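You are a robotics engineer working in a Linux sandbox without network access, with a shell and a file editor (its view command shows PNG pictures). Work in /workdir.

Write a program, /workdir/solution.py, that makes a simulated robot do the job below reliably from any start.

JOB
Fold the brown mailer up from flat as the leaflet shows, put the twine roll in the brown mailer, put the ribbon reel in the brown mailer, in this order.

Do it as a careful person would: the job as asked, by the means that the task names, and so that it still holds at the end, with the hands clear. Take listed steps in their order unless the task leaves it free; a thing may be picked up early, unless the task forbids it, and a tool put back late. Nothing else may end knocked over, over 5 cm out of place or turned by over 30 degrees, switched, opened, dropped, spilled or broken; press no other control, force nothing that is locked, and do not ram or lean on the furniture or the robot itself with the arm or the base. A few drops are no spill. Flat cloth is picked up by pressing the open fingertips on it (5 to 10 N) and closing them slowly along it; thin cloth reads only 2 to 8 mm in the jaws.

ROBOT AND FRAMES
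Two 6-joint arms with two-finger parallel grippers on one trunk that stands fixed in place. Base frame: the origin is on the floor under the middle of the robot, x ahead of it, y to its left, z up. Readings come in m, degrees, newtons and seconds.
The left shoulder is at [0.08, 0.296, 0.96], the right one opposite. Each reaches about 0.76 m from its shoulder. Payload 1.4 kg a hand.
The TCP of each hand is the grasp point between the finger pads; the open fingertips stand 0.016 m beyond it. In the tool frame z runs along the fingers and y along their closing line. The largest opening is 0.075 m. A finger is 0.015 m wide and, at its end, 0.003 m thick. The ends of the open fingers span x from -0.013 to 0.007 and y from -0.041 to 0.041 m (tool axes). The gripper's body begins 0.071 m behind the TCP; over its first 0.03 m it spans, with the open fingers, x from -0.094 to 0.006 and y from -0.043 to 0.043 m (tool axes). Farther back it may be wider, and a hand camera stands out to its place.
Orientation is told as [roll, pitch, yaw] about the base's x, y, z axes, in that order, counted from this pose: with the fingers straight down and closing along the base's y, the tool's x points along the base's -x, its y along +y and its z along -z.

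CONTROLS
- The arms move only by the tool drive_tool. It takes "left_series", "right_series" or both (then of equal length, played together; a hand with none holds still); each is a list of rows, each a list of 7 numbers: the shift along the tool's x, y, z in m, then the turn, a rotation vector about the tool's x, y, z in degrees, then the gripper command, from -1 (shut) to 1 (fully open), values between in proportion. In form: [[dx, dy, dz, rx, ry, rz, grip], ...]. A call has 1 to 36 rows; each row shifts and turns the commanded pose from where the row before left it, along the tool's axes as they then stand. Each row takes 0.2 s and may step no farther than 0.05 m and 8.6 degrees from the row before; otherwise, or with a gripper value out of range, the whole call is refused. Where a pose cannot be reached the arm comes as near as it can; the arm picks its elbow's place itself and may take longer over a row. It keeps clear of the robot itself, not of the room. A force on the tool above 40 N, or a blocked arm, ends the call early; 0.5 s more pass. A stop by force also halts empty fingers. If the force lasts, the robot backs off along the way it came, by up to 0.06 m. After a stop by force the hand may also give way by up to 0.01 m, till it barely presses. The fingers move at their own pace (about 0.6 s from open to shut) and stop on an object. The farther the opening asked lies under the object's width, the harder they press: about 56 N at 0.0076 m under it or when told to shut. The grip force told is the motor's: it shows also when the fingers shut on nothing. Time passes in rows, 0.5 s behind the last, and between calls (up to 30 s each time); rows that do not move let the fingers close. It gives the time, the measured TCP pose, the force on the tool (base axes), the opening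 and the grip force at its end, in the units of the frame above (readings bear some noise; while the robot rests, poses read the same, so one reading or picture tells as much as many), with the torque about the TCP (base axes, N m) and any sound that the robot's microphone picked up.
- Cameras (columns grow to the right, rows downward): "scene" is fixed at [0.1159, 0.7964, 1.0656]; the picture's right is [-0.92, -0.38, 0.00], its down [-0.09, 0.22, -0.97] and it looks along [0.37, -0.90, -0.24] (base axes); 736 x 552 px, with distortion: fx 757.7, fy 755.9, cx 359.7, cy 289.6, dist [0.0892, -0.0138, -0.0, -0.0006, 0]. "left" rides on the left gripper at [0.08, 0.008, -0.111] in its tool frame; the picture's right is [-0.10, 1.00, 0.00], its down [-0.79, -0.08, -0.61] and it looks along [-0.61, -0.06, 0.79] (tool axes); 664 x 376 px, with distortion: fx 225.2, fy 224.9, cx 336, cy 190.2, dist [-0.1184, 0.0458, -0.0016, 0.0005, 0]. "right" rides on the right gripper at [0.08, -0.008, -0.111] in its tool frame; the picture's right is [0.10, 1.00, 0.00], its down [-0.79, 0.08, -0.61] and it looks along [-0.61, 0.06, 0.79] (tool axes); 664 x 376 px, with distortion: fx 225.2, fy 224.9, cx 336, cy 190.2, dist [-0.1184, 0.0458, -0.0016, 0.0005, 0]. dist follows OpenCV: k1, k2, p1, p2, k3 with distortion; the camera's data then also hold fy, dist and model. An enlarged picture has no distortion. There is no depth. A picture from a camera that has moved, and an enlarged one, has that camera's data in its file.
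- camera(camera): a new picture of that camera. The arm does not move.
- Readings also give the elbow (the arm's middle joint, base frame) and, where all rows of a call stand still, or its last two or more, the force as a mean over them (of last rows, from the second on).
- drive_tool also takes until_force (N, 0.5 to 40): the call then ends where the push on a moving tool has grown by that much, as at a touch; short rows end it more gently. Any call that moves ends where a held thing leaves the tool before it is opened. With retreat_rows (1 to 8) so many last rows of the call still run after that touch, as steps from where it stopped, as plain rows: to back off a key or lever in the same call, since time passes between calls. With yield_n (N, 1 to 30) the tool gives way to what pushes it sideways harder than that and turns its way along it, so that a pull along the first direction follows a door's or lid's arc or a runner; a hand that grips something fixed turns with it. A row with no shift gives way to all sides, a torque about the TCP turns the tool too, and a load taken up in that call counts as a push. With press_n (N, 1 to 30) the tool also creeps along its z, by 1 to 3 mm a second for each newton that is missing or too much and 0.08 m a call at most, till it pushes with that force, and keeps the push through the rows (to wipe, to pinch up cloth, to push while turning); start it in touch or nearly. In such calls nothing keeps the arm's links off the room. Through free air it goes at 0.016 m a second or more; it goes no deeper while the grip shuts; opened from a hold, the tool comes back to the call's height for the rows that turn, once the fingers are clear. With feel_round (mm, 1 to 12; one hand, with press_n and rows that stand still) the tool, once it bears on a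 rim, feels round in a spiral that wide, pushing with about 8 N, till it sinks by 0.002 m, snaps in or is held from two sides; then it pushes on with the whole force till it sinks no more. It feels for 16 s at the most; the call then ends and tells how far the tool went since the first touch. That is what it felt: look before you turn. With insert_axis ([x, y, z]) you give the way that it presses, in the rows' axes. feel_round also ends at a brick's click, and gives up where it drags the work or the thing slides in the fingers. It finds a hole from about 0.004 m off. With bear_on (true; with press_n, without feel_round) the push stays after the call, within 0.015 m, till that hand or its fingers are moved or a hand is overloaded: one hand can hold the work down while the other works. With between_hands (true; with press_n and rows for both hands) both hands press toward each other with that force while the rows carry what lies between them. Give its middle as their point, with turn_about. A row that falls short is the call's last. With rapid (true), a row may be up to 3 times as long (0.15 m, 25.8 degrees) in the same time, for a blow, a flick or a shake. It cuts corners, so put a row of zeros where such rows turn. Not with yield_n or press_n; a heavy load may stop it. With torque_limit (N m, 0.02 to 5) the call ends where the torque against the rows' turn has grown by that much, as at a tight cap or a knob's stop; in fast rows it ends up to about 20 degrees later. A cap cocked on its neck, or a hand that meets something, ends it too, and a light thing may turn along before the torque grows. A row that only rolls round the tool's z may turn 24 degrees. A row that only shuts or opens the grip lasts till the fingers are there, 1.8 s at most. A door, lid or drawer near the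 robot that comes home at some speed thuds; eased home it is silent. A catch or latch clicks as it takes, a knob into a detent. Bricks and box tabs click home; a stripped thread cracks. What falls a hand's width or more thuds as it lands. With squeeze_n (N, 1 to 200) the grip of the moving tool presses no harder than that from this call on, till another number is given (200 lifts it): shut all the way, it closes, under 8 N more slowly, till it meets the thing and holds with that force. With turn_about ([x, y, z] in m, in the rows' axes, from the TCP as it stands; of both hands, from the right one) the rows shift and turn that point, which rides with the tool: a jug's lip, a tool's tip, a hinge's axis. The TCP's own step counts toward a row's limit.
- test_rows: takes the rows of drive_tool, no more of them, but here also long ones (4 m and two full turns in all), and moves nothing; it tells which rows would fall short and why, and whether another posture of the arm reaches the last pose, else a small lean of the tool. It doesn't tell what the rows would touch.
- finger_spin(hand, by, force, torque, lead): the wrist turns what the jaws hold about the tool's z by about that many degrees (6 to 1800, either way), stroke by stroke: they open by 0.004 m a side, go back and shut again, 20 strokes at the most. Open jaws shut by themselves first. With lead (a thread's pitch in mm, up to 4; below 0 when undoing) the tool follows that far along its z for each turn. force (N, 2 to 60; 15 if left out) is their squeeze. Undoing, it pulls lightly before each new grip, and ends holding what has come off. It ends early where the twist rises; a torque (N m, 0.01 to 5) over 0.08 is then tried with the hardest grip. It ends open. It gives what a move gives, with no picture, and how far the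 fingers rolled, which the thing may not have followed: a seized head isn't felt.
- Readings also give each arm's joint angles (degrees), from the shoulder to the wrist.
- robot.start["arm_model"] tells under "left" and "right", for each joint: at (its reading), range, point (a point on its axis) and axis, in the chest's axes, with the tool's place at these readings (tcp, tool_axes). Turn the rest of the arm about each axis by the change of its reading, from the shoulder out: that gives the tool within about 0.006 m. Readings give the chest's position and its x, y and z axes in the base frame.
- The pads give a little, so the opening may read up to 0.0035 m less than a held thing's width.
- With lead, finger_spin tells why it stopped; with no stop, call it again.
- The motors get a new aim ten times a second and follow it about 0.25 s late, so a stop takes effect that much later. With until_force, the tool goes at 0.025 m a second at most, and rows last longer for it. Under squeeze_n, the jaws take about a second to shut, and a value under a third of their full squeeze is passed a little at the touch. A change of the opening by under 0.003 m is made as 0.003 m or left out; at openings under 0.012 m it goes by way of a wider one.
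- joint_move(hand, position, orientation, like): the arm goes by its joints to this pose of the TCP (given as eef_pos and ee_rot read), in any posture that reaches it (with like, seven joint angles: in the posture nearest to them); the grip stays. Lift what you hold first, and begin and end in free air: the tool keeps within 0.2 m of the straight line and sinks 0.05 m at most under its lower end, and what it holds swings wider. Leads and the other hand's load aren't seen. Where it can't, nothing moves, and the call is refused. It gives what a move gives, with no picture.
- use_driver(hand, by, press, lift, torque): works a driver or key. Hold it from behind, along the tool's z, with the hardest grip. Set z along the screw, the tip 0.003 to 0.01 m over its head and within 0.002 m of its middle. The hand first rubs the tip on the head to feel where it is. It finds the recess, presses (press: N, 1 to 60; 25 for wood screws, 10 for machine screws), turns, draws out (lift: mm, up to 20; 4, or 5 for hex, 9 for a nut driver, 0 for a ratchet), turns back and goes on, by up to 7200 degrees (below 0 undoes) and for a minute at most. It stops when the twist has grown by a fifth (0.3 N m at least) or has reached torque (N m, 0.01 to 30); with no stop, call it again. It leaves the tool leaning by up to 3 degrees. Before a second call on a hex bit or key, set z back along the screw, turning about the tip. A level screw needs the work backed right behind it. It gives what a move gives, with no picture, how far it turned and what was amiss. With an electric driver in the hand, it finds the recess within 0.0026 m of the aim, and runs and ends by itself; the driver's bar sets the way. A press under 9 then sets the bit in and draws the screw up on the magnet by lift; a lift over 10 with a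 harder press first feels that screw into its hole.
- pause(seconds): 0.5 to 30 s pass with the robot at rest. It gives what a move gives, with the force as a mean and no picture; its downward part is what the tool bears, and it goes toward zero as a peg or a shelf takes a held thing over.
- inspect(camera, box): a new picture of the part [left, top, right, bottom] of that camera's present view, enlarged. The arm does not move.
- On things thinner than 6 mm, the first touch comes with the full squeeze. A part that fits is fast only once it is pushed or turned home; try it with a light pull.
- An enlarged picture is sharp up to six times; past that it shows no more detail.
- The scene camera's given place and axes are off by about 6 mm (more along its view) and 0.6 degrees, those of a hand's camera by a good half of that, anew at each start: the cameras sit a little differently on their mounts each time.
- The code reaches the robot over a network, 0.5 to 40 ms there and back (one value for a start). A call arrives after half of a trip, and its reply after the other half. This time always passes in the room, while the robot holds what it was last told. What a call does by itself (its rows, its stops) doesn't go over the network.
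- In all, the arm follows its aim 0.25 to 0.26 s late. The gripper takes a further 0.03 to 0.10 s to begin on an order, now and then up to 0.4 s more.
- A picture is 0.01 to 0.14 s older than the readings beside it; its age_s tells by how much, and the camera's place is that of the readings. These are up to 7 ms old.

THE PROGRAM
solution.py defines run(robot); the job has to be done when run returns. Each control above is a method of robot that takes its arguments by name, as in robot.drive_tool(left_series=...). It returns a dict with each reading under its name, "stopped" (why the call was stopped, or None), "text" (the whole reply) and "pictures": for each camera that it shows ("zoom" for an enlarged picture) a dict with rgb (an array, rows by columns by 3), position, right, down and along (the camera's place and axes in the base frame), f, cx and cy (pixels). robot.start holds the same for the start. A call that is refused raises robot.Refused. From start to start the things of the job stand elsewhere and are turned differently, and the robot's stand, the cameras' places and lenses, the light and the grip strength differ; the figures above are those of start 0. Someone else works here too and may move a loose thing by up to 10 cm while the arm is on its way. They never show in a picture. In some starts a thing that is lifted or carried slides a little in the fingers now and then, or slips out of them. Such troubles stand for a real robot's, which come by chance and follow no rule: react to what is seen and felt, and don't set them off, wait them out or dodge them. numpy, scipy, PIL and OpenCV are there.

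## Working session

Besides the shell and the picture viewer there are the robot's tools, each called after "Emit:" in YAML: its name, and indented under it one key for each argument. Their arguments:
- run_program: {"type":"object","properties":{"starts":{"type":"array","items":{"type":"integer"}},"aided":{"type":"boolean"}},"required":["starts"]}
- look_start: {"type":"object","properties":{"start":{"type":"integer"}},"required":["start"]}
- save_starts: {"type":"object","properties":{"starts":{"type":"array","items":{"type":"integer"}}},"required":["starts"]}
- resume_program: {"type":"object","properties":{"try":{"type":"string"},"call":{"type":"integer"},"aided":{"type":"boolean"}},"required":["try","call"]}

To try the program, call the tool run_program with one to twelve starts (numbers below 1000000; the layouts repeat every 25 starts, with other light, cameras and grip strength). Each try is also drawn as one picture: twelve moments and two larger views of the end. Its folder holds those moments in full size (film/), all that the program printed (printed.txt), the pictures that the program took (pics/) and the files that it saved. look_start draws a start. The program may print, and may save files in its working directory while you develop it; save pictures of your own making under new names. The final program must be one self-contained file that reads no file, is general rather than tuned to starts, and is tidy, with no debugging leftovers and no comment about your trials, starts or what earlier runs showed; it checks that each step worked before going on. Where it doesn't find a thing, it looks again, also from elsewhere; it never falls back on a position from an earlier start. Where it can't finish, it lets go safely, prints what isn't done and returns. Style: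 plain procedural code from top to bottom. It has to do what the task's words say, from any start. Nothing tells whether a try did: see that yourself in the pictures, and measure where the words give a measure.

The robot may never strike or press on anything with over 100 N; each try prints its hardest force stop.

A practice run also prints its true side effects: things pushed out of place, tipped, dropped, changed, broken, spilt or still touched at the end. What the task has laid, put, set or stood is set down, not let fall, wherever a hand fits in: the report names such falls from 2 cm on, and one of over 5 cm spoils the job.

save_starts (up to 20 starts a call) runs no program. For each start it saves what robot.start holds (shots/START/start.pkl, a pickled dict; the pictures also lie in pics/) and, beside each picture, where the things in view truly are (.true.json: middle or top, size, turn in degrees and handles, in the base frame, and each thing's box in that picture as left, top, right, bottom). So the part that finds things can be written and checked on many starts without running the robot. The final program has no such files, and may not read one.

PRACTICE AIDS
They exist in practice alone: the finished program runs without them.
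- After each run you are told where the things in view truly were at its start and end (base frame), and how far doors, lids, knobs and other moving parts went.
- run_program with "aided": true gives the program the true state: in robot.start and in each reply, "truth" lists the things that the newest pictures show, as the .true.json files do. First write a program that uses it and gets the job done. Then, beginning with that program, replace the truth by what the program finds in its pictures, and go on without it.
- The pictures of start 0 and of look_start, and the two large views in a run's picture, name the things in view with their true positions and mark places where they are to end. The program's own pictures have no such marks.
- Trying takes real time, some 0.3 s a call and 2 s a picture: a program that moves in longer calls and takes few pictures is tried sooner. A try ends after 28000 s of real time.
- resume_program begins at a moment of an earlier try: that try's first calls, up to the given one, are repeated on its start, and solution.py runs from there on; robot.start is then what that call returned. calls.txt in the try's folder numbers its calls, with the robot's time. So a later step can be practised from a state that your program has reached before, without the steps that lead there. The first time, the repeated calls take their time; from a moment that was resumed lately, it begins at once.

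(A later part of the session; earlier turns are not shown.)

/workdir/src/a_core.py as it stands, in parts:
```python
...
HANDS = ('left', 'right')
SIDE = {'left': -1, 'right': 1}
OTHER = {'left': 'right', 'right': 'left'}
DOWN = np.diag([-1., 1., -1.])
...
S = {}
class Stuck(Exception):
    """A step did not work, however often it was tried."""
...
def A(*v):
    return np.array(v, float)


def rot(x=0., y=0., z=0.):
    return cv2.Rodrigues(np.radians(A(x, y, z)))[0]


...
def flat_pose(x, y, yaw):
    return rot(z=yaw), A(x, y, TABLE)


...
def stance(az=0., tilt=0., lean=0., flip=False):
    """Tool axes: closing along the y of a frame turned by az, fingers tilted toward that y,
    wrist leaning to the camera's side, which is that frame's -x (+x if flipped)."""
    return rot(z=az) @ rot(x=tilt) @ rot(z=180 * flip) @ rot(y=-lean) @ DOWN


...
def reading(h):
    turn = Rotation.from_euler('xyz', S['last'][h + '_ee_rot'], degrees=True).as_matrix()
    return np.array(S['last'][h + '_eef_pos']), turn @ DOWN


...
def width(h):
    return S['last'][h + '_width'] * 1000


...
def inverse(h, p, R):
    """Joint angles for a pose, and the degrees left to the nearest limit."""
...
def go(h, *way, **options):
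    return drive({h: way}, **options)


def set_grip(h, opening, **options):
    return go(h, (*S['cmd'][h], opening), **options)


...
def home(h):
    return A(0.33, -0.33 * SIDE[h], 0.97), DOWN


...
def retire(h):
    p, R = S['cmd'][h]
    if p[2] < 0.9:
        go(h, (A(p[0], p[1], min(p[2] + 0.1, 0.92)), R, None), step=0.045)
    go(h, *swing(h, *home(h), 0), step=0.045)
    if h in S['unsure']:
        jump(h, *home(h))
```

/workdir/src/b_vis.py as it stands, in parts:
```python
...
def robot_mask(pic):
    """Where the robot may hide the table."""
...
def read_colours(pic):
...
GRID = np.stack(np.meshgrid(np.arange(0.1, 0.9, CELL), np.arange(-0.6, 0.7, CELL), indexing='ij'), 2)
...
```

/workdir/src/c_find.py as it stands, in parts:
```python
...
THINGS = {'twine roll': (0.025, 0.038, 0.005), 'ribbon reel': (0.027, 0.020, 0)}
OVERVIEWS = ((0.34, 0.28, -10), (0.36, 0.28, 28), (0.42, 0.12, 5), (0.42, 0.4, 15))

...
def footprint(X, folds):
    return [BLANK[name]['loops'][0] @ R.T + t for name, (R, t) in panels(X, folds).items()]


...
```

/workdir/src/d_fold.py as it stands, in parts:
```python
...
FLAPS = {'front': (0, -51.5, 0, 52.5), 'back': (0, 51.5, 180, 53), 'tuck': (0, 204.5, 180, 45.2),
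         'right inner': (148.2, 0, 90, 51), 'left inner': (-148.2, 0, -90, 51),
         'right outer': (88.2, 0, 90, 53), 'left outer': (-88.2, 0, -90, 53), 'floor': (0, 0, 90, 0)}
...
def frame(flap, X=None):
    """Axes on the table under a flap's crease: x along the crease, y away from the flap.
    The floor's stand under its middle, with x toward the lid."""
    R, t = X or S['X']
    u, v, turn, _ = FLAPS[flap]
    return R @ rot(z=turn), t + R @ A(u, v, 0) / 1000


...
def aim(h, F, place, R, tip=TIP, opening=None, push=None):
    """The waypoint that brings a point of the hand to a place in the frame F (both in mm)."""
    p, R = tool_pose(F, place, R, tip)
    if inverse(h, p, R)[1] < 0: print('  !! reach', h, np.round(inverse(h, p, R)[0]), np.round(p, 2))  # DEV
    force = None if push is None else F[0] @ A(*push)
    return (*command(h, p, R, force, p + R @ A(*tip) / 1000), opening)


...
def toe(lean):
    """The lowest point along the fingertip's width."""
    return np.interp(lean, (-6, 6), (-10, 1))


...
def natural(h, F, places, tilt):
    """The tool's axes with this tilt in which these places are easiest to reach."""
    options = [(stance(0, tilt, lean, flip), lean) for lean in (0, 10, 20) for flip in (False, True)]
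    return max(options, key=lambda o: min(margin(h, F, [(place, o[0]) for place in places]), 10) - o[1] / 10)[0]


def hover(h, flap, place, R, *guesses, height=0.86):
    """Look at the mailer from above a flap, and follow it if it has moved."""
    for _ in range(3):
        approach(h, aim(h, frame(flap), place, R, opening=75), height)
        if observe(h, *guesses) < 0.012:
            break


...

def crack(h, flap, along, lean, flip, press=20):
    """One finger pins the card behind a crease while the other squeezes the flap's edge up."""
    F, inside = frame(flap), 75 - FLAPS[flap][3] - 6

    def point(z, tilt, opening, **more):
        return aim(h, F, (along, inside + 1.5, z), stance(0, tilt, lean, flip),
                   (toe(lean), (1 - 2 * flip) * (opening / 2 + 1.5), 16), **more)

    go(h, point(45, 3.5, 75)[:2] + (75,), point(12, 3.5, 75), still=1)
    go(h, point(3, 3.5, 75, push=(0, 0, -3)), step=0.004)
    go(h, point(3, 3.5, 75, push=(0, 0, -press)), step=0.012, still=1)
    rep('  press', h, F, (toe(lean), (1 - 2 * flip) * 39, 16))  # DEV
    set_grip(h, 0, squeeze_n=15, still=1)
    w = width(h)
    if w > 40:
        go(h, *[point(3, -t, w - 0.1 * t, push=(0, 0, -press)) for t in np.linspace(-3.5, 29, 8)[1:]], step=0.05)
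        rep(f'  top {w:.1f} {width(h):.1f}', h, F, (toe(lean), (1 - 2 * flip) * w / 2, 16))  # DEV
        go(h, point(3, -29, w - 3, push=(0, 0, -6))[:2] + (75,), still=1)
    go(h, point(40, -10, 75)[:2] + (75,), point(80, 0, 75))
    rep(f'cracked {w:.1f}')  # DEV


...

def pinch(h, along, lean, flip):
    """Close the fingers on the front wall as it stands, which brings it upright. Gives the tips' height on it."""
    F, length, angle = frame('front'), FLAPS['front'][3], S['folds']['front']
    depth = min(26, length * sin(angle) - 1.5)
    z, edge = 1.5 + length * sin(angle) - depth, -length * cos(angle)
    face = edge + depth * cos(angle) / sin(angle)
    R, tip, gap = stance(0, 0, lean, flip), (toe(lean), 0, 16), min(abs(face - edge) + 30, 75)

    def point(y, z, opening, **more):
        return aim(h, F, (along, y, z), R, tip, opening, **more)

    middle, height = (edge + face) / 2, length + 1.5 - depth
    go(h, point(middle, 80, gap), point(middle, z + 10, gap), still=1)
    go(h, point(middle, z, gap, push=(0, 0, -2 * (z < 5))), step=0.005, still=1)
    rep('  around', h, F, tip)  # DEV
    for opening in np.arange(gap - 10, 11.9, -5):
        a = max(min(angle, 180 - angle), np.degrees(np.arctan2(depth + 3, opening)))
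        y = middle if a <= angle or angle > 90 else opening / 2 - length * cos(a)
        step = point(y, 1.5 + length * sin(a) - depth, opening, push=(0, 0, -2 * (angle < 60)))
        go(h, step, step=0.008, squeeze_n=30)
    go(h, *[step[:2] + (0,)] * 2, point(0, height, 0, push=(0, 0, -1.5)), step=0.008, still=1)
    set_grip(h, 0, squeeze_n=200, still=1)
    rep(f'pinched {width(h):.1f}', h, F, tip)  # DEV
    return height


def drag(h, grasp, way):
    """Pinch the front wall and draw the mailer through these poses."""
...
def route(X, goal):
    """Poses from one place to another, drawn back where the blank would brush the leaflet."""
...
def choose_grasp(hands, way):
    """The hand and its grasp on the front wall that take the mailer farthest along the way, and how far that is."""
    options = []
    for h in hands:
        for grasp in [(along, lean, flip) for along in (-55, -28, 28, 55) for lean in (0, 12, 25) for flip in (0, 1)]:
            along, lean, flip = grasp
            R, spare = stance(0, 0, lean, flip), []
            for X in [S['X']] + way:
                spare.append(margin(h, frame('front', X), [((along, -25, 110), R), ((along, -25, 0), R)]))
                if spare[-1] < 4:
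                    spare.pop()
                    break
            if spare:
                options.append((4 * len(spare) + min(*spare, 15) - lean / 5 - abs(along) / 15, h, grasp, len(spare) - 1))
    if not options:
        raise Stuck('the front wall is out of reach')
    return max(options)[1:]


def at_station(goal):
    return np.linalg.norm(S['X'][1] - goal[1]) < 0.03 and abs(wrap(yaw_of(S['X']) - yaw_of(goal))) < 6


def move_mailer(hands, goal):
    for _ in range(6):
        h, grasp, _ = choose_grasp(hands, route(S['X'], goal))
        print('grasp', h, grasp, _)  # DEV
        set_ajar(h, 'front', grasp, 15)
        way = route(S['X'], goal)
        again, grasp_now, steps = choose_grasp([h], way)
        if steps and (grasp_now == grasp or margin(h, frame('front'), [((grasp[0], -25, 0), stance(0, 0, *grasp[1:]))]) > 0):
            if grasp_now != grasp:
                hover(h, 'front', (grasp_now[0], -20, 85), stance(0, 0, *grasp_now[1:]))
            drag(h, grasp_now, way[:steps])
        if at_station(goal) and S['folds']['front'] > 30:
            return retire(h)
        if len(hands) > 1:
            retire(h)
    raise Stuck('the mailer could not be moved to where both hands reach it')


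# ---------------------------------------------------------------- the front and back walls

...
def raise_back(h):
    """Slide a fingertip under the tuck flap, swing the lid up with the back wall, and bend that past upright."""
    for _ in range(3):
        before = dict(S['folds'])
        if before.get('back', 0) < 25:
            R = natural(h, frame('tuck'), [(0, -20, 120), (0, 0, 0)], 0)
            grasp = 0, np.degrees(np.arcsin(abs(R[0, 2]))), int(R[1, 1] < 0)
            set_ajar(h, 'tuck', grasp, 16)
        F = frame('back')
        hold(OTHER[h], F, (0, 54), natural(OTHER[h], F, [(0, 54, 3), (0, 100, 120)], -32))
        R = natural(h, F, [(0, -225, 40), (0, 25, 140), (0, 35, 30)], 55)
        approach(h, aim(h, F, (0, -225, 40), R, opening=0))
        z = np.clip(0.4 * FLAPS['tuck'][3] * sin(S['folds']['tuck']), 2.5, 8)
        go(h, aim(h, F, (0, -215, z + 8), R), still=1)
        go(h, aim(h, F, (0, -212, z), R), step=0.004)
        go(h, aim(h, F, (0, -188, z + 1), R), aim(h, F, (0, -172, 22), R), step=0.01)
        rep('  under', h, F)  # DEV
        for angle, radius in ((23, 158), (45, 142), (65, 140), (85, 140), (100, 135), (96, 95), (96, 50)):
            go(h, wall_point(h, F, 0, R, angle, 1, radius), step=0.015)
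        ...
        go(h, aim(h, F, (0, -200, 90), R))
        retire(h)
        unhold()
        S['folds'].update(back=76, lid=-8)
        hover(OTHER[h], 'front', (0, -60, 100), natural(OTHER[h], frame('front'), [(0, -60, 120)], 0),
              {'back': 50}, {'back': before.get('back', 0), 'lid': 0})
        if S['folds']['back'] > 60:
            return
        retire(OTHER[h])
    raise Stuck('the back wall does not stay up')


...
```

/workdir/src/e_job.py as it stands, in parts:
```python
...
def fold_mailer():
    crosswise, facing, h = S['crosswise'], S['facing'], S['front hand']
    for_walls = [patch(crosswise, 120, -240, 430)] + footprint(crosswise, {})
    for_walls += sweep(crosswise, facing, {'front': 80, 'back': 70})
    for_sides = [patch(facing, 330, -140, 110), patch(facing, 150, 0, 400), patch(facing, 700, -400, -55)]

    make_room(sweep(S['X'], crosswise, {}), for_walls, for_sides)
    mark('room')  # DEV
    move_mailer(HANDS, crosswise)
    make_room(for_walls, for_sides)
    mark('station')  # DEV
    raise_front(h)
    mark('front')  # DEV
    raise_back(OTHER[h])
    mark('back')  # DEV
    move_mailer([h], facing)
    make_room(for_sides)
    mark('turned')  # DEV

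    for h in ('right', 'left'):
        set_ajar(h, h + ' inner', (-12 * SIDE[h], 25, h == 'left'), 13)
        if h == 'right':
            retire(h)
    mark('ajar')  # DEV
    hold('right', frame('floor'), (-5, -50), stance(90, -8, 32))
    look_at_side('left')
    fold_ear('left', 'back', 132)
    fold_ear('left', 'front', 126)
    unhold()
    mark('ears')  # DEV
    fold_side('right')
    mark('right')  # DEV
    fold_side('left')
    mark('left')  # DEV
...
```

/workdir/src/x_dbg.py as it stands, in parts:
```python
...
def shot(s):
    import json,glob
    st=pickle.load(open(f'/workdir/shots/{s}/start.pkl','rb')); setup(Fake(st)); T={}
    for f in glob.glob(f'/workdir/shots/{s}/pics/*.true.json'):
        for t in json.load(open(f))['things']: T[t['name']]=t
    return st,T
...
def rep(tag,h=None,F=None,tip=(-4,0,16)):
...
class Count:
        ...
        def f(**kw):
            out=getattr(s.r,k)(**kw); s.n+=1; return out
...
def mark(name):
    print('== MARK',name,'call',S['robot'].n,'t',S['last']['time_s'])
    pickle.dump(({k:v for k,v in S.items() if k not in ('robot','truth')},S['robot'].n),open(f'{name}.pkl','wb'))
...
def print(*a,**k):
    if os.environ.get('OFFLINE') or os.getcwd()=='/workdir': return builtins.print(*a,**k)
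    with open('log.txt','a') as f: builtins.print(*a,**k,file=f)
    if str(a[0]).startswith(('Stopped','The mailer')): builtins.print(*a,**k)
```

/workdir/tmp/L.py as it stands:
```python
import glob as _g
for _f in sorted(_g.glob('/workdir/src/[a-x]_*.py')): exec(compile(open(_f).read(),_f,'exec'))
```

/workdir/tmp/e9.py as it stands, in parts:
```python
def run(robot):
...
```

```bash
cd /workdir && cat > tmp/fake.py <<'EOF'
import os,sys; os.environ['OFFLINE']='1'
exec(open('tmp/L.py').read())
import glob,json,time,io,contextlib
class Refused(Exception): pass
class Kin:
    Refused=Refused
    def __init__(s,start):
        s.start=start; s.r={k:v for k,v in start.items() if k!='pictures'}; s.r.update(text='',stopped=None); s.cmd={}; s.t=0; s.bad=[]; s.calls=0
    def upd(s,h,p,R):
        s.cmd[h]=p,R; q,m=inverse(h,p,R)
        if m<0: s.bad.append((h,round(m),np.round(q).tolist(),np.round(p,2).tolist(),[f.function for f in __import__('inspect').stack()[2:9] if f.function not in ('f','drive','go','drive_tool','<lambda>')][:3]))
        s.r[h+'_eef_pos']=p; s.r[h+'_ee_rot']=Rotation.from_matrix(R@DOWN).as_euler('xyz',degrees=True); s.r[h+'_joint angles']=np.insert(q,2,0)
    def out(s): s.r['time_s']=s.t; s.calls+=1; return dict(s.r)
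    def drive_tool(s,**kw):
        for h in HANDS:
            rows=kw.get(h+'_series')
            if not rows: continue
            assert len(rows)<=36
            p,R=s.cmd.get(h) or reading(h)
            for r in rows:
                assert np.linalg.norm(r[:3])<=.05 and np.linalg.norm(r[3:6])<=8.6 and -1<=r[6]<=1,r
                p=p+R@r[:3]; R=R@rot(*r[3:6])
            s.upd(h,p,R); w=(r[6]+1)*37.5; fn=[f.function for f in __import__('inspect').stack()]
            if w<1: w=60 if 'crack' in fn else 9 if 'close_side' in fn else 50 if {'put_in','set_aside'}&set(fn) else 2.7
            s.r[h+'_width']=w/1000; s.t+=.2*len(rows)+.5
        return s.out()
    def joint_move(s,hand,position,orientation):
        s.upd(hand,A(*position),Rotation.from_euler('xyz',orientation,degrees=True).as_matrix()@DOWN); s.t+=2; return s.out()
    def pause(s,seconds): s.t+=seconds; return s.out()
def load(f):
    pic,X,folds,D=pickle.load(open(f,'rb')); S.update(D); read_colours(pic); pic['robot']=robot_mask(pic); return prepare(pic)
real_survey=survey; real_prepare=prepare
def one(n,verbose=False):
    global calibrate,overview_,find_thing,survey,observe,look,prepare,spot,keep,mark,rep,tX,titem
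    st,T=shot(n); m=T['brown mailer']; items={k:A(*T[k]['centre'][:2]) for k in THINGS if k in T}
    prepare=real_prepare
    if os.path.exists(f'runs/053_start{n}/items.pkl'):
        S['at']=items; real_survey([load(f'runs/053_start{n}/v{k:03d}.pkl') for k in (2,3,4,5)]); edges,leaf=S['edges'],S['leaflet']
    else:
        c=(items['twine roll'][1]+items['ribbon reel'][1])/2; b=max(.66,max(p[:,0].max() for p in footprint(flat_pose(*m['centre'][:2],m['yaw']),{}))+.02,items['twine roll'][0]+.06,items['ribbon reel'][0]+.06)
        edges=(b-.42,b,c-.375,c+.375); leaf=(GRID[...,0]>b)&(abs(GRID[...,1]-c)<.22)
    def calibrate(): S['X']=flat_pose(*m['centre'][:2],m['yaw']); return True
    def find_thing(name,pics=()): S['at'].setdefault(name,items[name]); return True
    def survey(pics): S['edges'],S['leaflet']=edges,leaf
    def observe(h,*g): K.t+=1; return 0
    look=lambda h:None; prepare=lambda p:p; spot=lambda pic,name,near:(1,near); keep=lambda p:None; rep=lambda *a:None; tX=lambda:None; titem=lambda n:''
    marks=[]; mark=lambda name:marks.append((name,round(K.t)))
    K=Kin(st); buf=io.StringIO(); t0=time.process_time()
    with contextlib.redirect_stdout(buf): run(K)
    L=buf.getvalue().split('\n')
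    print(f'#{n}',m['centre'][:2],m['yaw'],np.round(edges,2),'t',round(K.t),'calls',K.calls,'cpu',round(time.process_time()-t0),L[-2][:70] if 'Stopped' in L[-2] else '')
    for l in L:
        if l.startswith(('aside','grasp')) and verbose: print('    ',l)
    if verbose: print(marks)
    seen=set()
    for b in K.bad:
        key=(b[0],tuple(b[4]))
        if key not in seen: seen.add(key); print('   BAD',*b)
for n in eval(sys.argv[1]): one(n,len(sys.argv)>2)
EOF
time python3 tmp/fake.py "[0,2,9]" v 2>&1 | cut -c1-200
```

```text
#0 [0.504, 0.139] 169.0 [ 0.3   0.74 -0.3   0.48] t 764 calls 438 cpu 10 
     aside ribbon reel [ 0.47 -0.16] [ 0.63 -0.18] [0.056, 0.056, 0.056]
     grasp left (28, 0, 1) 8
     grasp left (28, 0, 1) 6
     grasp left (28, 0, 0) 8
     aside twine roll [0.39 0.31] [0.45 0.41] [0.056]
[('ready', 16), ('room', 34), ('station', 86), ('front', 151), ('back', 251), ('turned', 312), ('ajar', 373), ('ears', 441), ('right', 577), ('left', 710), ('twine', 737), ('ribbo', 764)]
   BAD left -3 [3.0, 21.0, 78.0, 91.0, 89.0, 3.0] [0.34, 0.28, 1.0] ['approach', 'overview', 'get_ready']
   BAD right -3 [3.0, 21.0, 78.0, 91.0, 89.0, 3.0] [0.34, -0.28, 1.0] ['approach', 'overview', 'get_ready']
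#2 [0.472, -0.096] -18.0 [ 0.27  0.69 -0.46  0.29] t 762 calls 438 cpu 11 
     grasp right (28, 0, 0) 8
     aside twine roll [0.35 0.21] [0.6  0.21] [0.056, 0.068]
     grasp right (-28, 0, 0) 6
     grasp right (28, 0, 1) 8
     aside ribbon reel [ 0.34 -0.37] [ 0.42 -0.4 ] [0.056]
[('ready', 16), ('room', 16), ('station', 85), ('front', 151), ('back', 249), ('turned', 309), ('ajar', 370), ('ears', 438), ('right', 575), ('left', 708), ('twine', 735), ('ribbo', 762)]
   BAD left -3 [3.0, 21.0, 78.0, 91.0, 89.0, 3.0] [0.34, 0.28, 1.0] ['approach', 'overview', 'get_ready']
   BAD right -3 [3.0, 21.0, 78.0, 91.0, 89.0, 3.0] [0.34, -0.28, 1.0] ['approach', 'overview', 'get_ready']
   BAD right -99 [23.0, 98.0, 6.0, 95.0, 109.0, 46.0] [0.48, -0.15, 0.7] ['crack', 'set_ajar', 'move_mailer']
#9 [0.409, 0.026] -8.0 [ 0.29  0.71 -0.3   0.45] t 747 calls 426 cpu 9 
     grasp right (-28, 0, 0) 8
     aside twine roll [0.5  0.34] [0.62 0.34] [0.056, 0.068]
     grasp right (55, 12, 0) 6
     grasp right (28, 0, 1) 8
[('ready', 16), ('room', 16), ('station', 84), ('front', 149), ('back', 249), ('turned', 294), ('ajar', 354), ('ears', 422), ('right', 559), ('left', 692), ('twine', 719), ('ribbo', 747)]
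   BAD left -3 [3.0, 21.0, 78.0, 91.0, 89.0, 3.0] [0.34, 0.28, 1.0] ['approach', 'overview', 'get_ready']
   BAD right -3 [3.0, 21.0, 78.0, 91.0, 89.0, 3.0] [0.34, -0.28, 1.0] ['approach', 'overview', 'get_ready']
   BAD right -16 [44.0, 94.0, 14.0, 92.0, 107.0, 58.0] [0.38, -0.01, 0.7] ['crack', 'set_ajar', 'move_mailer']
real	0m31.733s
user	0m31.203s
sys	0m0.517s
```

```bash
cd /workdir && python3 - <<'EOF'
p='/workdir/src/d_fold.py'; s=open(p).read()
a=s.index('def crack(h'); b=s.index('def pinch(')
s=s[:a]+'''def crack_point(h, flap, grasp, z, tilt, opening, press=0.):
    """The waypoint that sets the inner finger on the card behind a crease, the outer one being at the flap's edge."""
    along, lean, flip = grasp
    return aim(h, frame(flap), (along, 70.5 - FLAPS[flap][3], z), stance(0, tilt, lean, flip),
               (toe(lean), (1 - 2 * flip) * (opening / 2 + 1.5), 16), push=(0, 0, -press))


def crack(h, flap, grasp):
    """One finger pins the card behind a crease while the other squeezes the flap's edge up."""
    def point(*args):
        return crack_point(h, flap, grasp, *args)

    go(h, point(45, 3.5, 75), point(12, 3.5, 75), still=1)
    go(h, point(3, 3.5, 75, 3), step=0.004)
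    go(h, point(3, 3.5, 75, 20), step=0.012, still=1)
    rep('  press', h, frame(flap), (toe(grasp[1]), (1 - 2 * grasp[2]) * 39, 16))  # DEV
    set_grip(h, 0, squeeze_n=15, still=1)
    w = width(h)
    if w > 40:
        go(h, *[point(3, -t, w - 0.1 * t, 20) for t in np.linspace(-3.5, 29, 8)[1:]], step=0.05)
        rep(f'  top {w:.1f} {width(h):.1f}', h, frame(flap), (toe(grasp[1]), (1 - 2 * grasp[2]) * w / 2, 16))  # DEV
        go(h, point(3, -29, w - 3, 6)[:2] + (75,), still=1)
    go(h, point(40, -10, 75)[:2] + (75,), point(80, 0, 75))
    rep(f'cracked {w:.1f}')  # DEV


def grasps(places, leans=(0, 12, 25)):
    """Ways to stand over a flap: the place along its crease, the lean and which way round."""
    return [(along, lean, flip) for along in places for lean in leans for flip in (0, 1)]


def set_ajar(hands, flap, options, wanted):
    """Crack a flap's crease until the flap stays up by this angle. Tells which hand did it."""
    def ease(h, grasp):
        poses = (100, 0, 75), (3, 3.5, 75, 20), (3, -29, 55, 20)
        return min(12, *[inverse(h, *crack_point(h, flap, grasp, *pose)[:2])[1] for pose in poses]) - grasp[1] / 5

    S['quiet'] = 1  # DEV
    h, grasp = max([(h, grasp) for h in hands for grasp in options], key=lambda option: ease(*option))
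    print('ajar', flap, h, grasp, round(ease(h, grasp))); S['quiet'] = 0  # DEV
    for attempt in range(6):
        hover(h, flap, (grasp[0], -20, 85), stance(0, 0, *grasp[1:]))
        angle = S['folds'].get(flap, 0)
        if angle > wanted - 2 * max(attempt - 2, 0):
            return h
        if attempt < 5:
            crack(h, flap, grasp)
            S['folds'][flap] = max(angle, 0) + 9
    raise Stuck(f'the {flap} flap does not come up')


'''+s[b:]
s=s.replace("if inverse(h, p, R)[1] < 0: print","if not S.get('quiet') and inverse(h, p, R)[1] < 0: print")
s=s.replace("for grasp in [(along, lean, flip) for along in (-55, -28, 28, 55) for lean in (0, 12, 25) for flip in (0, 1)]:","for grasp in grasps((-55, -28, 28, 55)):")
a=s.index('def move_mailer('); b=s.index('# ---------------------------------------------------------------- the front and back walls')
s=s[:a]+'''def move_mailer(hands, goal):
    """Draw the mailer to a pose by its front wall, in as many grasps as it takes."""
    if 'front' not in S['folds']:
        retire(set_ajar(hands, 'front', grasps((-30, 30)), 15))
    for _ in range(6):
        h, grasp, steps = choose_grasp(hands, route(S['X'], goal))
        print('grasp', h, grasp, steps)  # DEV
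        retire(OTHER[h])
        planned = S['X']
        set_ajar([h], 'front', [grasp], 13)
        if np.linalg.norm(S['X'][1] - planned[1]) < 0.02:
            drag(h, grasp, route(S['X'], goal)[:max(steps, 1)])
        if at_station(goal) and S['folds']['front'] > 30:
            return h
    raise Stuck('the mailer could not be moved to where both hands reach it')


'''+s[b:]
s=s.replace('''            R = natural(h, frame('tuck'), [(0, -20, 120), (0, 0, 0)], 0)
            grasp = 0, np.degrees(np.arcsin(abs(R[0, 2]))), int(R[1, 1] < 0)
            set_ajar(h, 'tuck', grasp, 16)
''','''            set_ajar([h], 'tuck', grasps((0, -20, 20)), 16)
''')
open(p,'w').write(s)
p='/workdir/src/e_job.py'; s=open(p).read()
s=s.replace('''        set_ajar(h, h + ' inner', (-12 * SIDE[h], 25, h == 'left'), 13)
        if h == 'right':
            retire(h)
''','''        retire(OTHER[h])
        set_ajar([h], h + ' inner', [(-12 * SIDE[h], 25, h == 'left')], 13)
''')
s=s.replace("    move_mailer(HANDS, crosswise)\n","    retire(move_mailer(HANDS, crosswise))\n").replace("    move_mailer([h], facing)\n","    retire(move_mailer([h], facing))\n")
s=s.replace("    mark('ajar')  # DEV\n","    mark('ajar')  # DEV\n    retire('left')\n")
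open(p,'w').write(s)
p='/workdir/src/a_core.py'; s=open(p).read()
s=s.replace('''    p, R = S['cmd'][h]
    if p[2] < 0.9:''','''    p, R = S['cmd'][h]
    if np.linalg.norm(p - home(h)[0]) < 0.001 and h not in S['unsure']:
        return
    if p[2] < 0.9:''')
open(p,'w').write(s)
p='/workdir/src/c_find.py'; s=open(p).read()
s=s.replace("((0.34, 0.28, -10),","((0.33, 0.28, -4),")
open(p,'w').write(s)
EOF
(python3 tmp/fake.py "range(0,13)" v > tmp/f1.txt 2>&1 & python3 tmp/fake.py "range(13,25)" v > tmp/f2.txt 2>&1; wait); cat tmp/f1.txt tmp/f2.txt | grep -v "^\[(" | cut -c1-170
```

```text
#0 [0.504, 0.139] 169.0 [ 0.3   0.74 -0.3   0.48] t 774 calls 445 cpu 11 
     aside ribbon reel [ 0.47 -0.16] [ 0.63 -0.18] [0.056, 0.056, 0.056]
     grasp left (28, 0, 1) 8
     grasp left (28, 0, 1) 6
     grasp left (28, 0, 0) 8
     aside twine roll [0.39 0.31] [0.45 0.41] [0.056]
#1 [0.451, -0.003] -104.0 [ 0.31  0.73 -0.35  0.4 ] t 783 calls 445 cpu 12 
     aside ribbon reel [ 0.45 -0.25] [ 0.63 -0.27] [0.056, 0.056, 0.064]
     grasp right (55, 12, 1) 8
     grasp left (28, 0, 1) 6
     grasp left (28, 0, 0) 8
     aside twine roll [0.45 0.3 ] [0.62 0.3 ] [0.056]
   BAD right -1 [-15.0, 52.0, 60.0, 89.0, 38.0, -26.0] [0.45, -0.28, 0.92] ['retire', 'raise_back', 'fold_mailer']
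#2 [0.472, -0.096] -18.0 [ 0.27  0.69 -0.46  0.29] t 771 calls 445 cpu 14 
     grasp right (28, 0, 0) 8
     aside twine roll [0.35 0.21] [0.6  0.21] [0.056, 0.068]
     grasp right (-28, 0, 0) 6
     grasp right (28, 0, 1) 8
     aside ribbon reel [ 0.34 -0.37] [ 0.42 -0.4 ] [0.056]
#3 [0.489, -0.023] -95.0 [ 0.34  0.76 -0.39  0.36] t 788 calls 445 cpu 10 
     aside ribbon reel [ 0.38 -0.28] [ 0.64 -0.29] [0.058, 0.056, 0.064]
     grasp right (55, 12, 1) 8
     aside twine roll [0.48 0.25] [0.63 0.25] [0.058, 0.056]
     grasp left (28, 0, 1) 6
     grasp left (-28, 0, 0) 8
   BAD right -1 [-18.0, 59.0, 56.0, 89.0, 39.0, -30.0] [0.46, -0.31, 0.88] ['approach', 'raise_back', 'fold_mailer']
   BAD right -2 [-15.0, 53.0, 58.0, 90.0, 38.0, -26.0] [0.46, -0.28, 0.92] ['retire', 'raise_back', 'fold_mailer']
#4 [0.484, 0.028] -81.0 [ 0.34  0.65 -0.34  0.42] t 784 calls 445 cpu 14 
     aside twine roll [0.65 0.24] [0.6  0.36] [0.114, 0.056, 0.07]
     grasp left (-28, 12, 0) 8
     aside ribbon reel [ 0.54 -0.25] [ 0.59 -0.26] [0.057, 0.056]
     grasp right (28, 0, 0) 6
     grasp right (28, 0, 1) 8
#5 [0.379, -0.084] -137.0 [ 0.24  0.66 -0.47  0.28] t 776 calls 445 cpu 12 
     grasp left (28, 0, 1) 8
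     aside twine roll [0.45 0.18] [0.57 0.19] [0.056, 0.056]
     aside ribbon reel [ 0.39 -0.38] [ 0.57 -0.38] [0.056, 0.074]
     grasp left (-28, 0, 1) 6
     grasp left (28, 0, 0) 8
#6 [0.438, -0.144] -55.0 [ 0.28  0.7  -0.45  0.3 ] t 760 calls 433 cpu 13 
     grasp right (28, 0, 0) 8
     aside twine roll [0.46 0.23] [0.6  0.23] [0.056, 0.064]
     grasp right (-28, 0, 0) 6
     grasp right (28, 0, 1) 8
#7 [0.471, -0.063] -99.0 [ 0.33  0.75 -0.44  0.31] t 783 calls 445 cpu 12 
     aside ribbon reel [ 0.51 -0.32] [ 0.64 -0.32] [0.068, 0.056, 0.064]
     grasp right (55, 12, 1) 8
     aside twine roll [0.59 0.18] [0.64 0.19] [0.056, 0.056]
     grasp left (28, 0, 1) 6
     grasp left (-28, 0, 0) 8
   BAD right 0 [-18.0, 59.0, 56.0, 88.0, 39.0, -30.0] [0.46, -0.31, 0.88] ['approach', 'raise_back', 'fold_mailer']
   BAD right -2 [-15.0, 53.0, 58.0, 90.0, 38.0, -26.0] [0.46, -0.28, 0.92] ['retire', 'raise_back', 'fold_mailer']
#8 [0.399, -0.01] 32.0 [ 0.24  0.66 -0.35  0.4 ] t 772 calls 445 cpu 12 
     grasp right (-28, 0, 0) 8
     aside twine roll [0.41 0.33] [0.57 0.33] [0.056, 0.068]
     grasp right (28, 0, 0) 6
     grasp right (28, 0, 1) 8
     aside ribbon reel [ 0.38 -0.29] [ 0.56 -0.29] [0.056]
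#9 [0.409, 0.026] -8.0 [ 0.29  0.71 -0.3   0.45] t 758 calls 433 cpu 13 
     grasp right (-28, 0, 0) 8
     aside twine roll [0.5  0.34] [0.62 0.34] [0.056, 0.068]
     grasp right (55, 12, 0) 6
     grasp right (28, 0, 1) 8
   BAD left -4 [45.0, 60.0, 28.0, 92.0, 90.0, 37.0] [0.37, -0.04, 0.92] ['retire', 'move_mailer', 'fold_mailer']
#10 [0.405, 0.015] -76.0 [ 0.26  0.68 -0.31  0.44] t 778 calls 445 cpu 13 
     aside twine roll [0.45 0.28] [0.59 0.28] [0.065, 0.056, 0.068]
     grasp left (-28, 12, 0) 8
     grasp right (28, 0, 0) 6
     grasp right (28, 0, 1) 8
     aside ribbon reel [ 0.59 -0.15] [ 0.59 -0.18] [0.056]
#11 [0.358, -0.084] -109.0 [ 0.26  0.64 -0.4   0.36] t 779 calls 444 cpu 12 
     grasp right (28, 12, 1) 8
     aside ribbon reel [ 0.34 -0.33] [ 0.58 -0.33] [0.056, 0.068]
     grasp left (-28, 0, 1) 6
     grasp left (28, 0, 0) 8
     aside twine roll [0.35 0.26] [0.57 0.26] [0.056]
#12 [0.514, 0.12] 52.0 [ 0.3   0.74 -0.3   0.47] t 84 calls 56 cpu 6 Stopped, because the front wall is out of reach. Not done: fold the ma
     aside twine roll [0.57 0.31] [0.63 0.35] [0.057, 0.056, 0.068]
     aside ribbon reel [ 0.56 -0.14] [ 0.63 -0.18] [0.102, 0.056, 0.056]
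   BAD left -99 [23.0, 84.0, -5.0, 98.0, 90.0, 75.0] [0.55, 0.05, 0.86] ['approach', 'hover', 'set_ajar']
   BAD left -99 [23.0, 94.0, -4.0, 91.0, 91.0, 76.0] [0.55, 0.05, 0.77] ['crack', 'set_ajar', 'move_mailer']
   BAD left -99 [23.0, 103.0, -5.0, 91.0, 94.0, 76.0] [0.52, 0.07, 0.68] ['set_grip', 'crack', 'set_ajar']
   BAD left -99 [23.0, 80.0, -10.0, 102.0, 90.0, 76.0] [0.55, 0.05, 0.92] ['retire', 'move_mailer', 'fold_mailer']
#13 [0.419, 0.014] -22.0 [ 0.24  0.66 -0.33  0.42] t 772 calls 445 cpu 13 
     grasp right (28, 0, 0) 8
     aside twine roll [0.48 0.33] [0.57 0.33] [0.056, 0.068]
     aside ribbon reel [ 0.32 -0.25] [ 0.56 -0.26] [0.057, 0.056]
     grasp right (28, 0, 0) 6
     grasp right (28, 0, 1) 8
   BAD left -5 [46.0, 62.0, 25.0, 93.0, 90.0, 24.0] [0.36, -0.04, 0.92] ['retire', 'move_mailer', 'fold_mailer']
#14 [0.449, 0.096] -106.0 [ 0.3   0.72 -0.28  0.47] t 785 calls 445 cpu 12 
     aside ribbon reel [ 0.53 -0.11] [ 0.64 -0.22] [0.057, 0.068, 0.076]
     grasp left (28, 0, 1) 8
     grasp left (28, 0, 1) 6
     grasp left (28, 0, 0) 8
     aside twine roll [0.41 0.31] [0.46 0.41] [0.056]
#15 [0.435, -0.091] -114.0 [ 0.29  0.71 -0.45  0.3 ] t 780 calls 445 cpu 16 
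     grasp right (28, 12, 1) 8
     aside twine roll [0.58 0.2 ] [0.61 0.2 ] [0.056, 0.064]
     aside ribbon reel [ 0.47 -0.34] [ 0.61 -0.34] [0.056, 0.068]
     grasp left (-55, 12, 1) 6
     grasp left (-28, 0, 0) 8
#16 [0.416, 0.137] 29.0 [ 0.24  0.69 -0.32  0.44] t 774 calls 445 cpu 12 
     aside twine roll [0.39 0.41] [0.57 0.39] [0.12, 0.056, 0.078]
     grasp left (-55, 0, 0) 8
     aside ribbon reel [ 0.47 -0.24] [ 0.56 -0.26] [0.057, 0.056]
     grasp right (28, 0, 0) 6
     grasp right (28, 0, 1) 8
#17 [0.495, 0.081] -3.0 [ 0.25  0.71 -0.27  0.48] t 776 calls 445 cpu 13 
     grasp left (-28, 12, 0) 8
     aside twine roll [0.44 0.43] [0.58 0.43] [0.056, 0.105]
     aside ribbon reel [ 0.56 -0.2 ] [ 0.58 -0.2 ] [0.056, 0.068]
     grasp right (28, 0, 0) 6
     grasp right (28, 0, 1) 8
#18 [0.485, 0.187] 157.0 [ 0.28  0.68 -0.26  0.5 ] t 757 calls 433 cpu 13 
     aside ribbon reel [ 0.5 -0.1] [ 0.6  -0.18] [0.06, 0.056, 0.056]
     grasp left (28, 0, 1) 8
     grasp left (28, 0, 1) 6
     grasp left (28, 0, 0) 8
#19 [0.387, 0.114] 49.0 [ 0.24  0.66 -0.25  0.5 ] t 778 calls 445 cpu 10 
     aside ribbon reel [ 0.4  -0.12] [ 0.57 -0.18] [0.102, 0.056, 0.056]
     grasp left (-55, 0, 0) 8
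     aside twine roll [0.4  0.38] [0.57 0.38] [0.056, 0.073]
     grasp right (28, 0, 0) 6
     grasp right (28, 0, 1) 8
#20 [0.365, -0.041] -126.0 [ 0.24  0.66 -0.42  0.33] t 776 calls 445 cpu 8 
     aside ribbon reel [ 0.37 -0.29] [ 0.57 -0.29] [0.069, 0.056, 0.068]
     grasp left (28, 0, 1) 8
     aside twine roll [0.38 0.21] [0.56 0.26] [0.057, 0.056]
     grasp left (-28, 0, 1) 6
     grasp left (28, 0, 0) 8
#21 [0.521, -0.139] 114.0 [ 0.27  0.72 -0.41  0.34] t 80 calls 44 cpu 6 Stopped, because the front wall is out of reach. Not done: fold the ma
     aside ribbon reel [ 0.34 -0.35] [ 0.66 -0.36] [0.057, 0.116, 0.13]
   BAD left -99 [38.0, 90.0, -10.0, 85.0, 90.0, 153.0] [0.6, -0.14, 0.86] ['approach', 'hover', 'set_ajar']
   BAD left -99 [37.0, 99.0, -10.0, 78.0, 87.0, 153.0] [0.6, -0.14, 0.77] ['crack', 'set_ajar', 'move_mailer']
   BAD left -99 [37.0, 110.0, -10.0, 98.0, 94.0, 152.0] [0.5, -0.04, 0.63] ['set_grip', 'crack', 'set_ajar']
   BAD left -99 [38.0, 84.0, -10.0, 89.0, 90.0, 153.0] [0.6, -0.14, 0.92] ['retire', 'move_mailer', 'fold_mailer']
#22 [0.383, -0.053] -93.0 [ 0.24  0.66 -0.41  0.34] t 779 calls 445 cpu 13 
     aside ribbon reel [ 0.49 -0.3 ] [ 0.57 -0.3 ] [0.07, 0.056, 0.068]
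     grasp right (55, 0, 1) 8
     aside twine roll [0.46 0.23] [0.56 0.26] [0.057, 0.056]
     grasp left (-28, 0, 1) 6
     grasp left (28, 0, 0) 8
#23 [0.423, -0.119] 13.0 [ 0.26  0.63 -0.4   0.37] t 772 calls 445 cpu 13 
     aside twine roll [0.41 0.26] [0.58 0.32] [0.137, 0.056, 0.068]
     grasp right (28, 0, 0) 8
     grasp right (28, 0, 0) 6
     grasp right (28, 0, 1) 8
     aside ribbon reel [ 0.3  -0.32] [ 0.57 -0.32] [0.056]
#24 [0.401, 0.101] -169.0 [ 0.26  0.66 -0.31  0.44] t 774 calls 445 cpu 14 
     aside ribbon reel [ 0.5  -0.22] [ 0.59 -0.22] [0.061, 0.056, 0.068]
     grasp left (28, 0, 1) 8
     grasp left (-55, 12, 1) 6
     grasp left (28, 0, 0) 8
     aside twine roll [0.31 0.35] [0.56 0.39] [0.056]
```

```bash
cd /workdir && python3 - <<'EOF'
p='/workdir/src/d_fold.py'; s=open(p).read()
s=s.replace("leans=(0, 12, 25))","leans=(0, 12, 25, 34))").replace("grasps((-30, 30)), 15)","grasps((-30, 30, -60, 60)), 15)").replace("grasps((-55, -28, 28, 55))","grasps((-60, -28, 28, 60))")
s=s.replace("[(0, -225, 40), (0, 25, 140), (0, 35, 30)], 55)","[(0, -225, 40), (0, -200, 150), (0, 25, 140), (0, 35, 30)], 55)")
open(p,'w').write(s)
EOF
sed -i "s/l.startswith(('aside','grasp'))/l.startswith(('aside','grasp','ajar front','ajar tuck'))/" tmp/fake.py
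(python3 tmp/fake.py "[12,3,9]" v > tmp/f1.txt 2>&1 & python3 tmp/fake.py "[21,0,4]" v > tmp/f2.txt 2>&1; wait); cat tmp/f1.txt tmp/f2.txt | grep -v "^\[(" | cut -c1-170
```

```text
#12 [0.514, 0.12] 52.0 [ 0.3   0.74 -0.3   0.47] t 784 calls 445 cpu 21 
     aside twine roll [0.57 0.31] [0.63 0.35] [0.057, 0.056, 0.068]
     aside ribbon reel [ 0.56 -0.14] [ 0.63 -0.18] [0.102, 0.056, 0.056]
     ajar front right (-30, 34, 0) 5
     grasp right (-28, 34, 0) 8
     ajar front right (-28, 34, 0) 5
     ajar tuck left (0, 0, 1) 12
     grasp right (-28, 0, 0) 6
     ajar front right (-28, 0, 0) -99
     grasp right (28, 0, 1) 8
     ajar front right (28, 0, 1) -99
   BAD right -5 [34.0, 63.0, 25.0, 59.0, 80.0, -15.0] [0.54, 0.04, 0.92] ['retire', 'move_mailer', 'fold_mailer']
#3 [0.489, -0.023] -95.0 [ 0.34  0.76 -0.39  0.36] t 788 calls 445 cpu 17 
     aside ribbon reel [ 0.38 -0.28] [ 0.64 -0.29] [0.058, 0.056, 0.064]
     ajar front right (30, 25, 1) 7
     grasp right (60, 12, 1) 8
     ajar front right (60, 12, 1) -1
     aside twine roll [0.48 0.25] [0.63 0.25] [0.058, 0.056]
     ajar tuck right (0, 0, 0) 12
     grasp left (28, 0, 1) 6
     ajar front left (28, 0, 1) -99
     grasp left (-28, 0, 0) 8
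     ajar front left (-28, 0, 0) -99
#9 [0.409, 0.026] -8.0 [ 0.29  0.71 -0.3   0.45] t 758 calls 433 cpu 15 
     ajar front left (-30, 0, 0) 12
     grasp right (-28, 0, 0) 8
     ajar front right (-28, 0, 0) -99
     aside twine roll [0.5  0.34] [0.62 0.34] [0.056, 0.068]
     ajar tuck left (0, 0, 1) 12
     grasp right (60, 12, 0) 6
     ajar front right (60, 12, 0) -101
     grasp right (28, 0, 1) 8
     ajar front right (28, 0, 1) -99
   BAD left -4 [45.0, 60.0, 28.0, 92.0, 90.0, 37.0] [0.37, -0.04, 0.92] ['retire', 'move_mailer', 'fold_mailer']
#21 [0.521, -0.139] 114.0 [ 0.27  0.72 -0.41  0.34] t 80 calls 44 cpu 10 Stopped, because the front wall is out of reach. Not done: fold the ma
     aside ribbon reel [ 0.34 -0.35] [ 0.66 -0.36] [0.057, 0.116, 0.13]
     ajar front left (-30, 0, 0) -99
   BAD left -99 [38.0, 90.0, -10.0, 85.0, 90.0, 153.0] [0.6, -0.14, 0.86] ['approach', 'hover', 'set_ajar']
   BAD left -99 [37.0, 99.0, -10.0, 78.0, 87.0, 153.0] [0.6, -0.14, 0.77] ['crack', 'set_ajar', 'move_mailer']
   BAD left -99 [37.0, 110.0, -10.0, 98.0, 94.0, 152.0] [0.5, -0.04, 0.63] ['set_grip', 'crack', 'set_ajar']
   BAD left -99 [38.0, 84.0, -10.0, 89.0, 90.0, 153.0] [0.6, -0.14, 0.92] ['retire', 'move_mailer', 'fold_mailer']
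#0 [0.504, 0.139] 169.0 [ 0.3   0.74 -0.3   0.48] t 775 calls 445 cpu 18 
     aside ribbon reel [ 0.47 -0.16] [ 0.63 -0.18] [0.056, 0.056, 0.056]
     ajar front left (30, 0, 1) 12
     grasp left (28, 0, 1) 8
     ajar front left (28, 0, 1) 12
     ajar tuck right (0, 0, 0) 12
     grasp left (28, 0, 1) 6
     ajar front left (28, 0, 1) -99
     grasp left (28, 0, 0) 8
     ajar front left (28, 0, 0) -99
     aside twine roll [0.39 0.31] [0.45 0.41] [0.056]
#4 [0.484, 0.028] -81.0 [ 0.34  0.65 -0.34  0.42] t 783 calls 445 cpu 17 
     aside twine roll [0.65 0.24] [0.6  0.36] [0.114, 0.056, 0.07]
     ajar front left (-60, 12, 0) 10
     grasp left (-28, 12, 0) 8
     ajar front left (-28, 12, 0) -15
     aside ribbon reel [ 0.54 -0.25] [ 0.59 -0.26] [0.057, 0.056]
     ajar tuck left (0, 0, 1) 12
     grasp right (28, 0, 0) 6
     ajar front right (28, 0, 0) -99
     grasp right (28, 0, 1) 8
     ajar front right (28, 0, 1) -99
```

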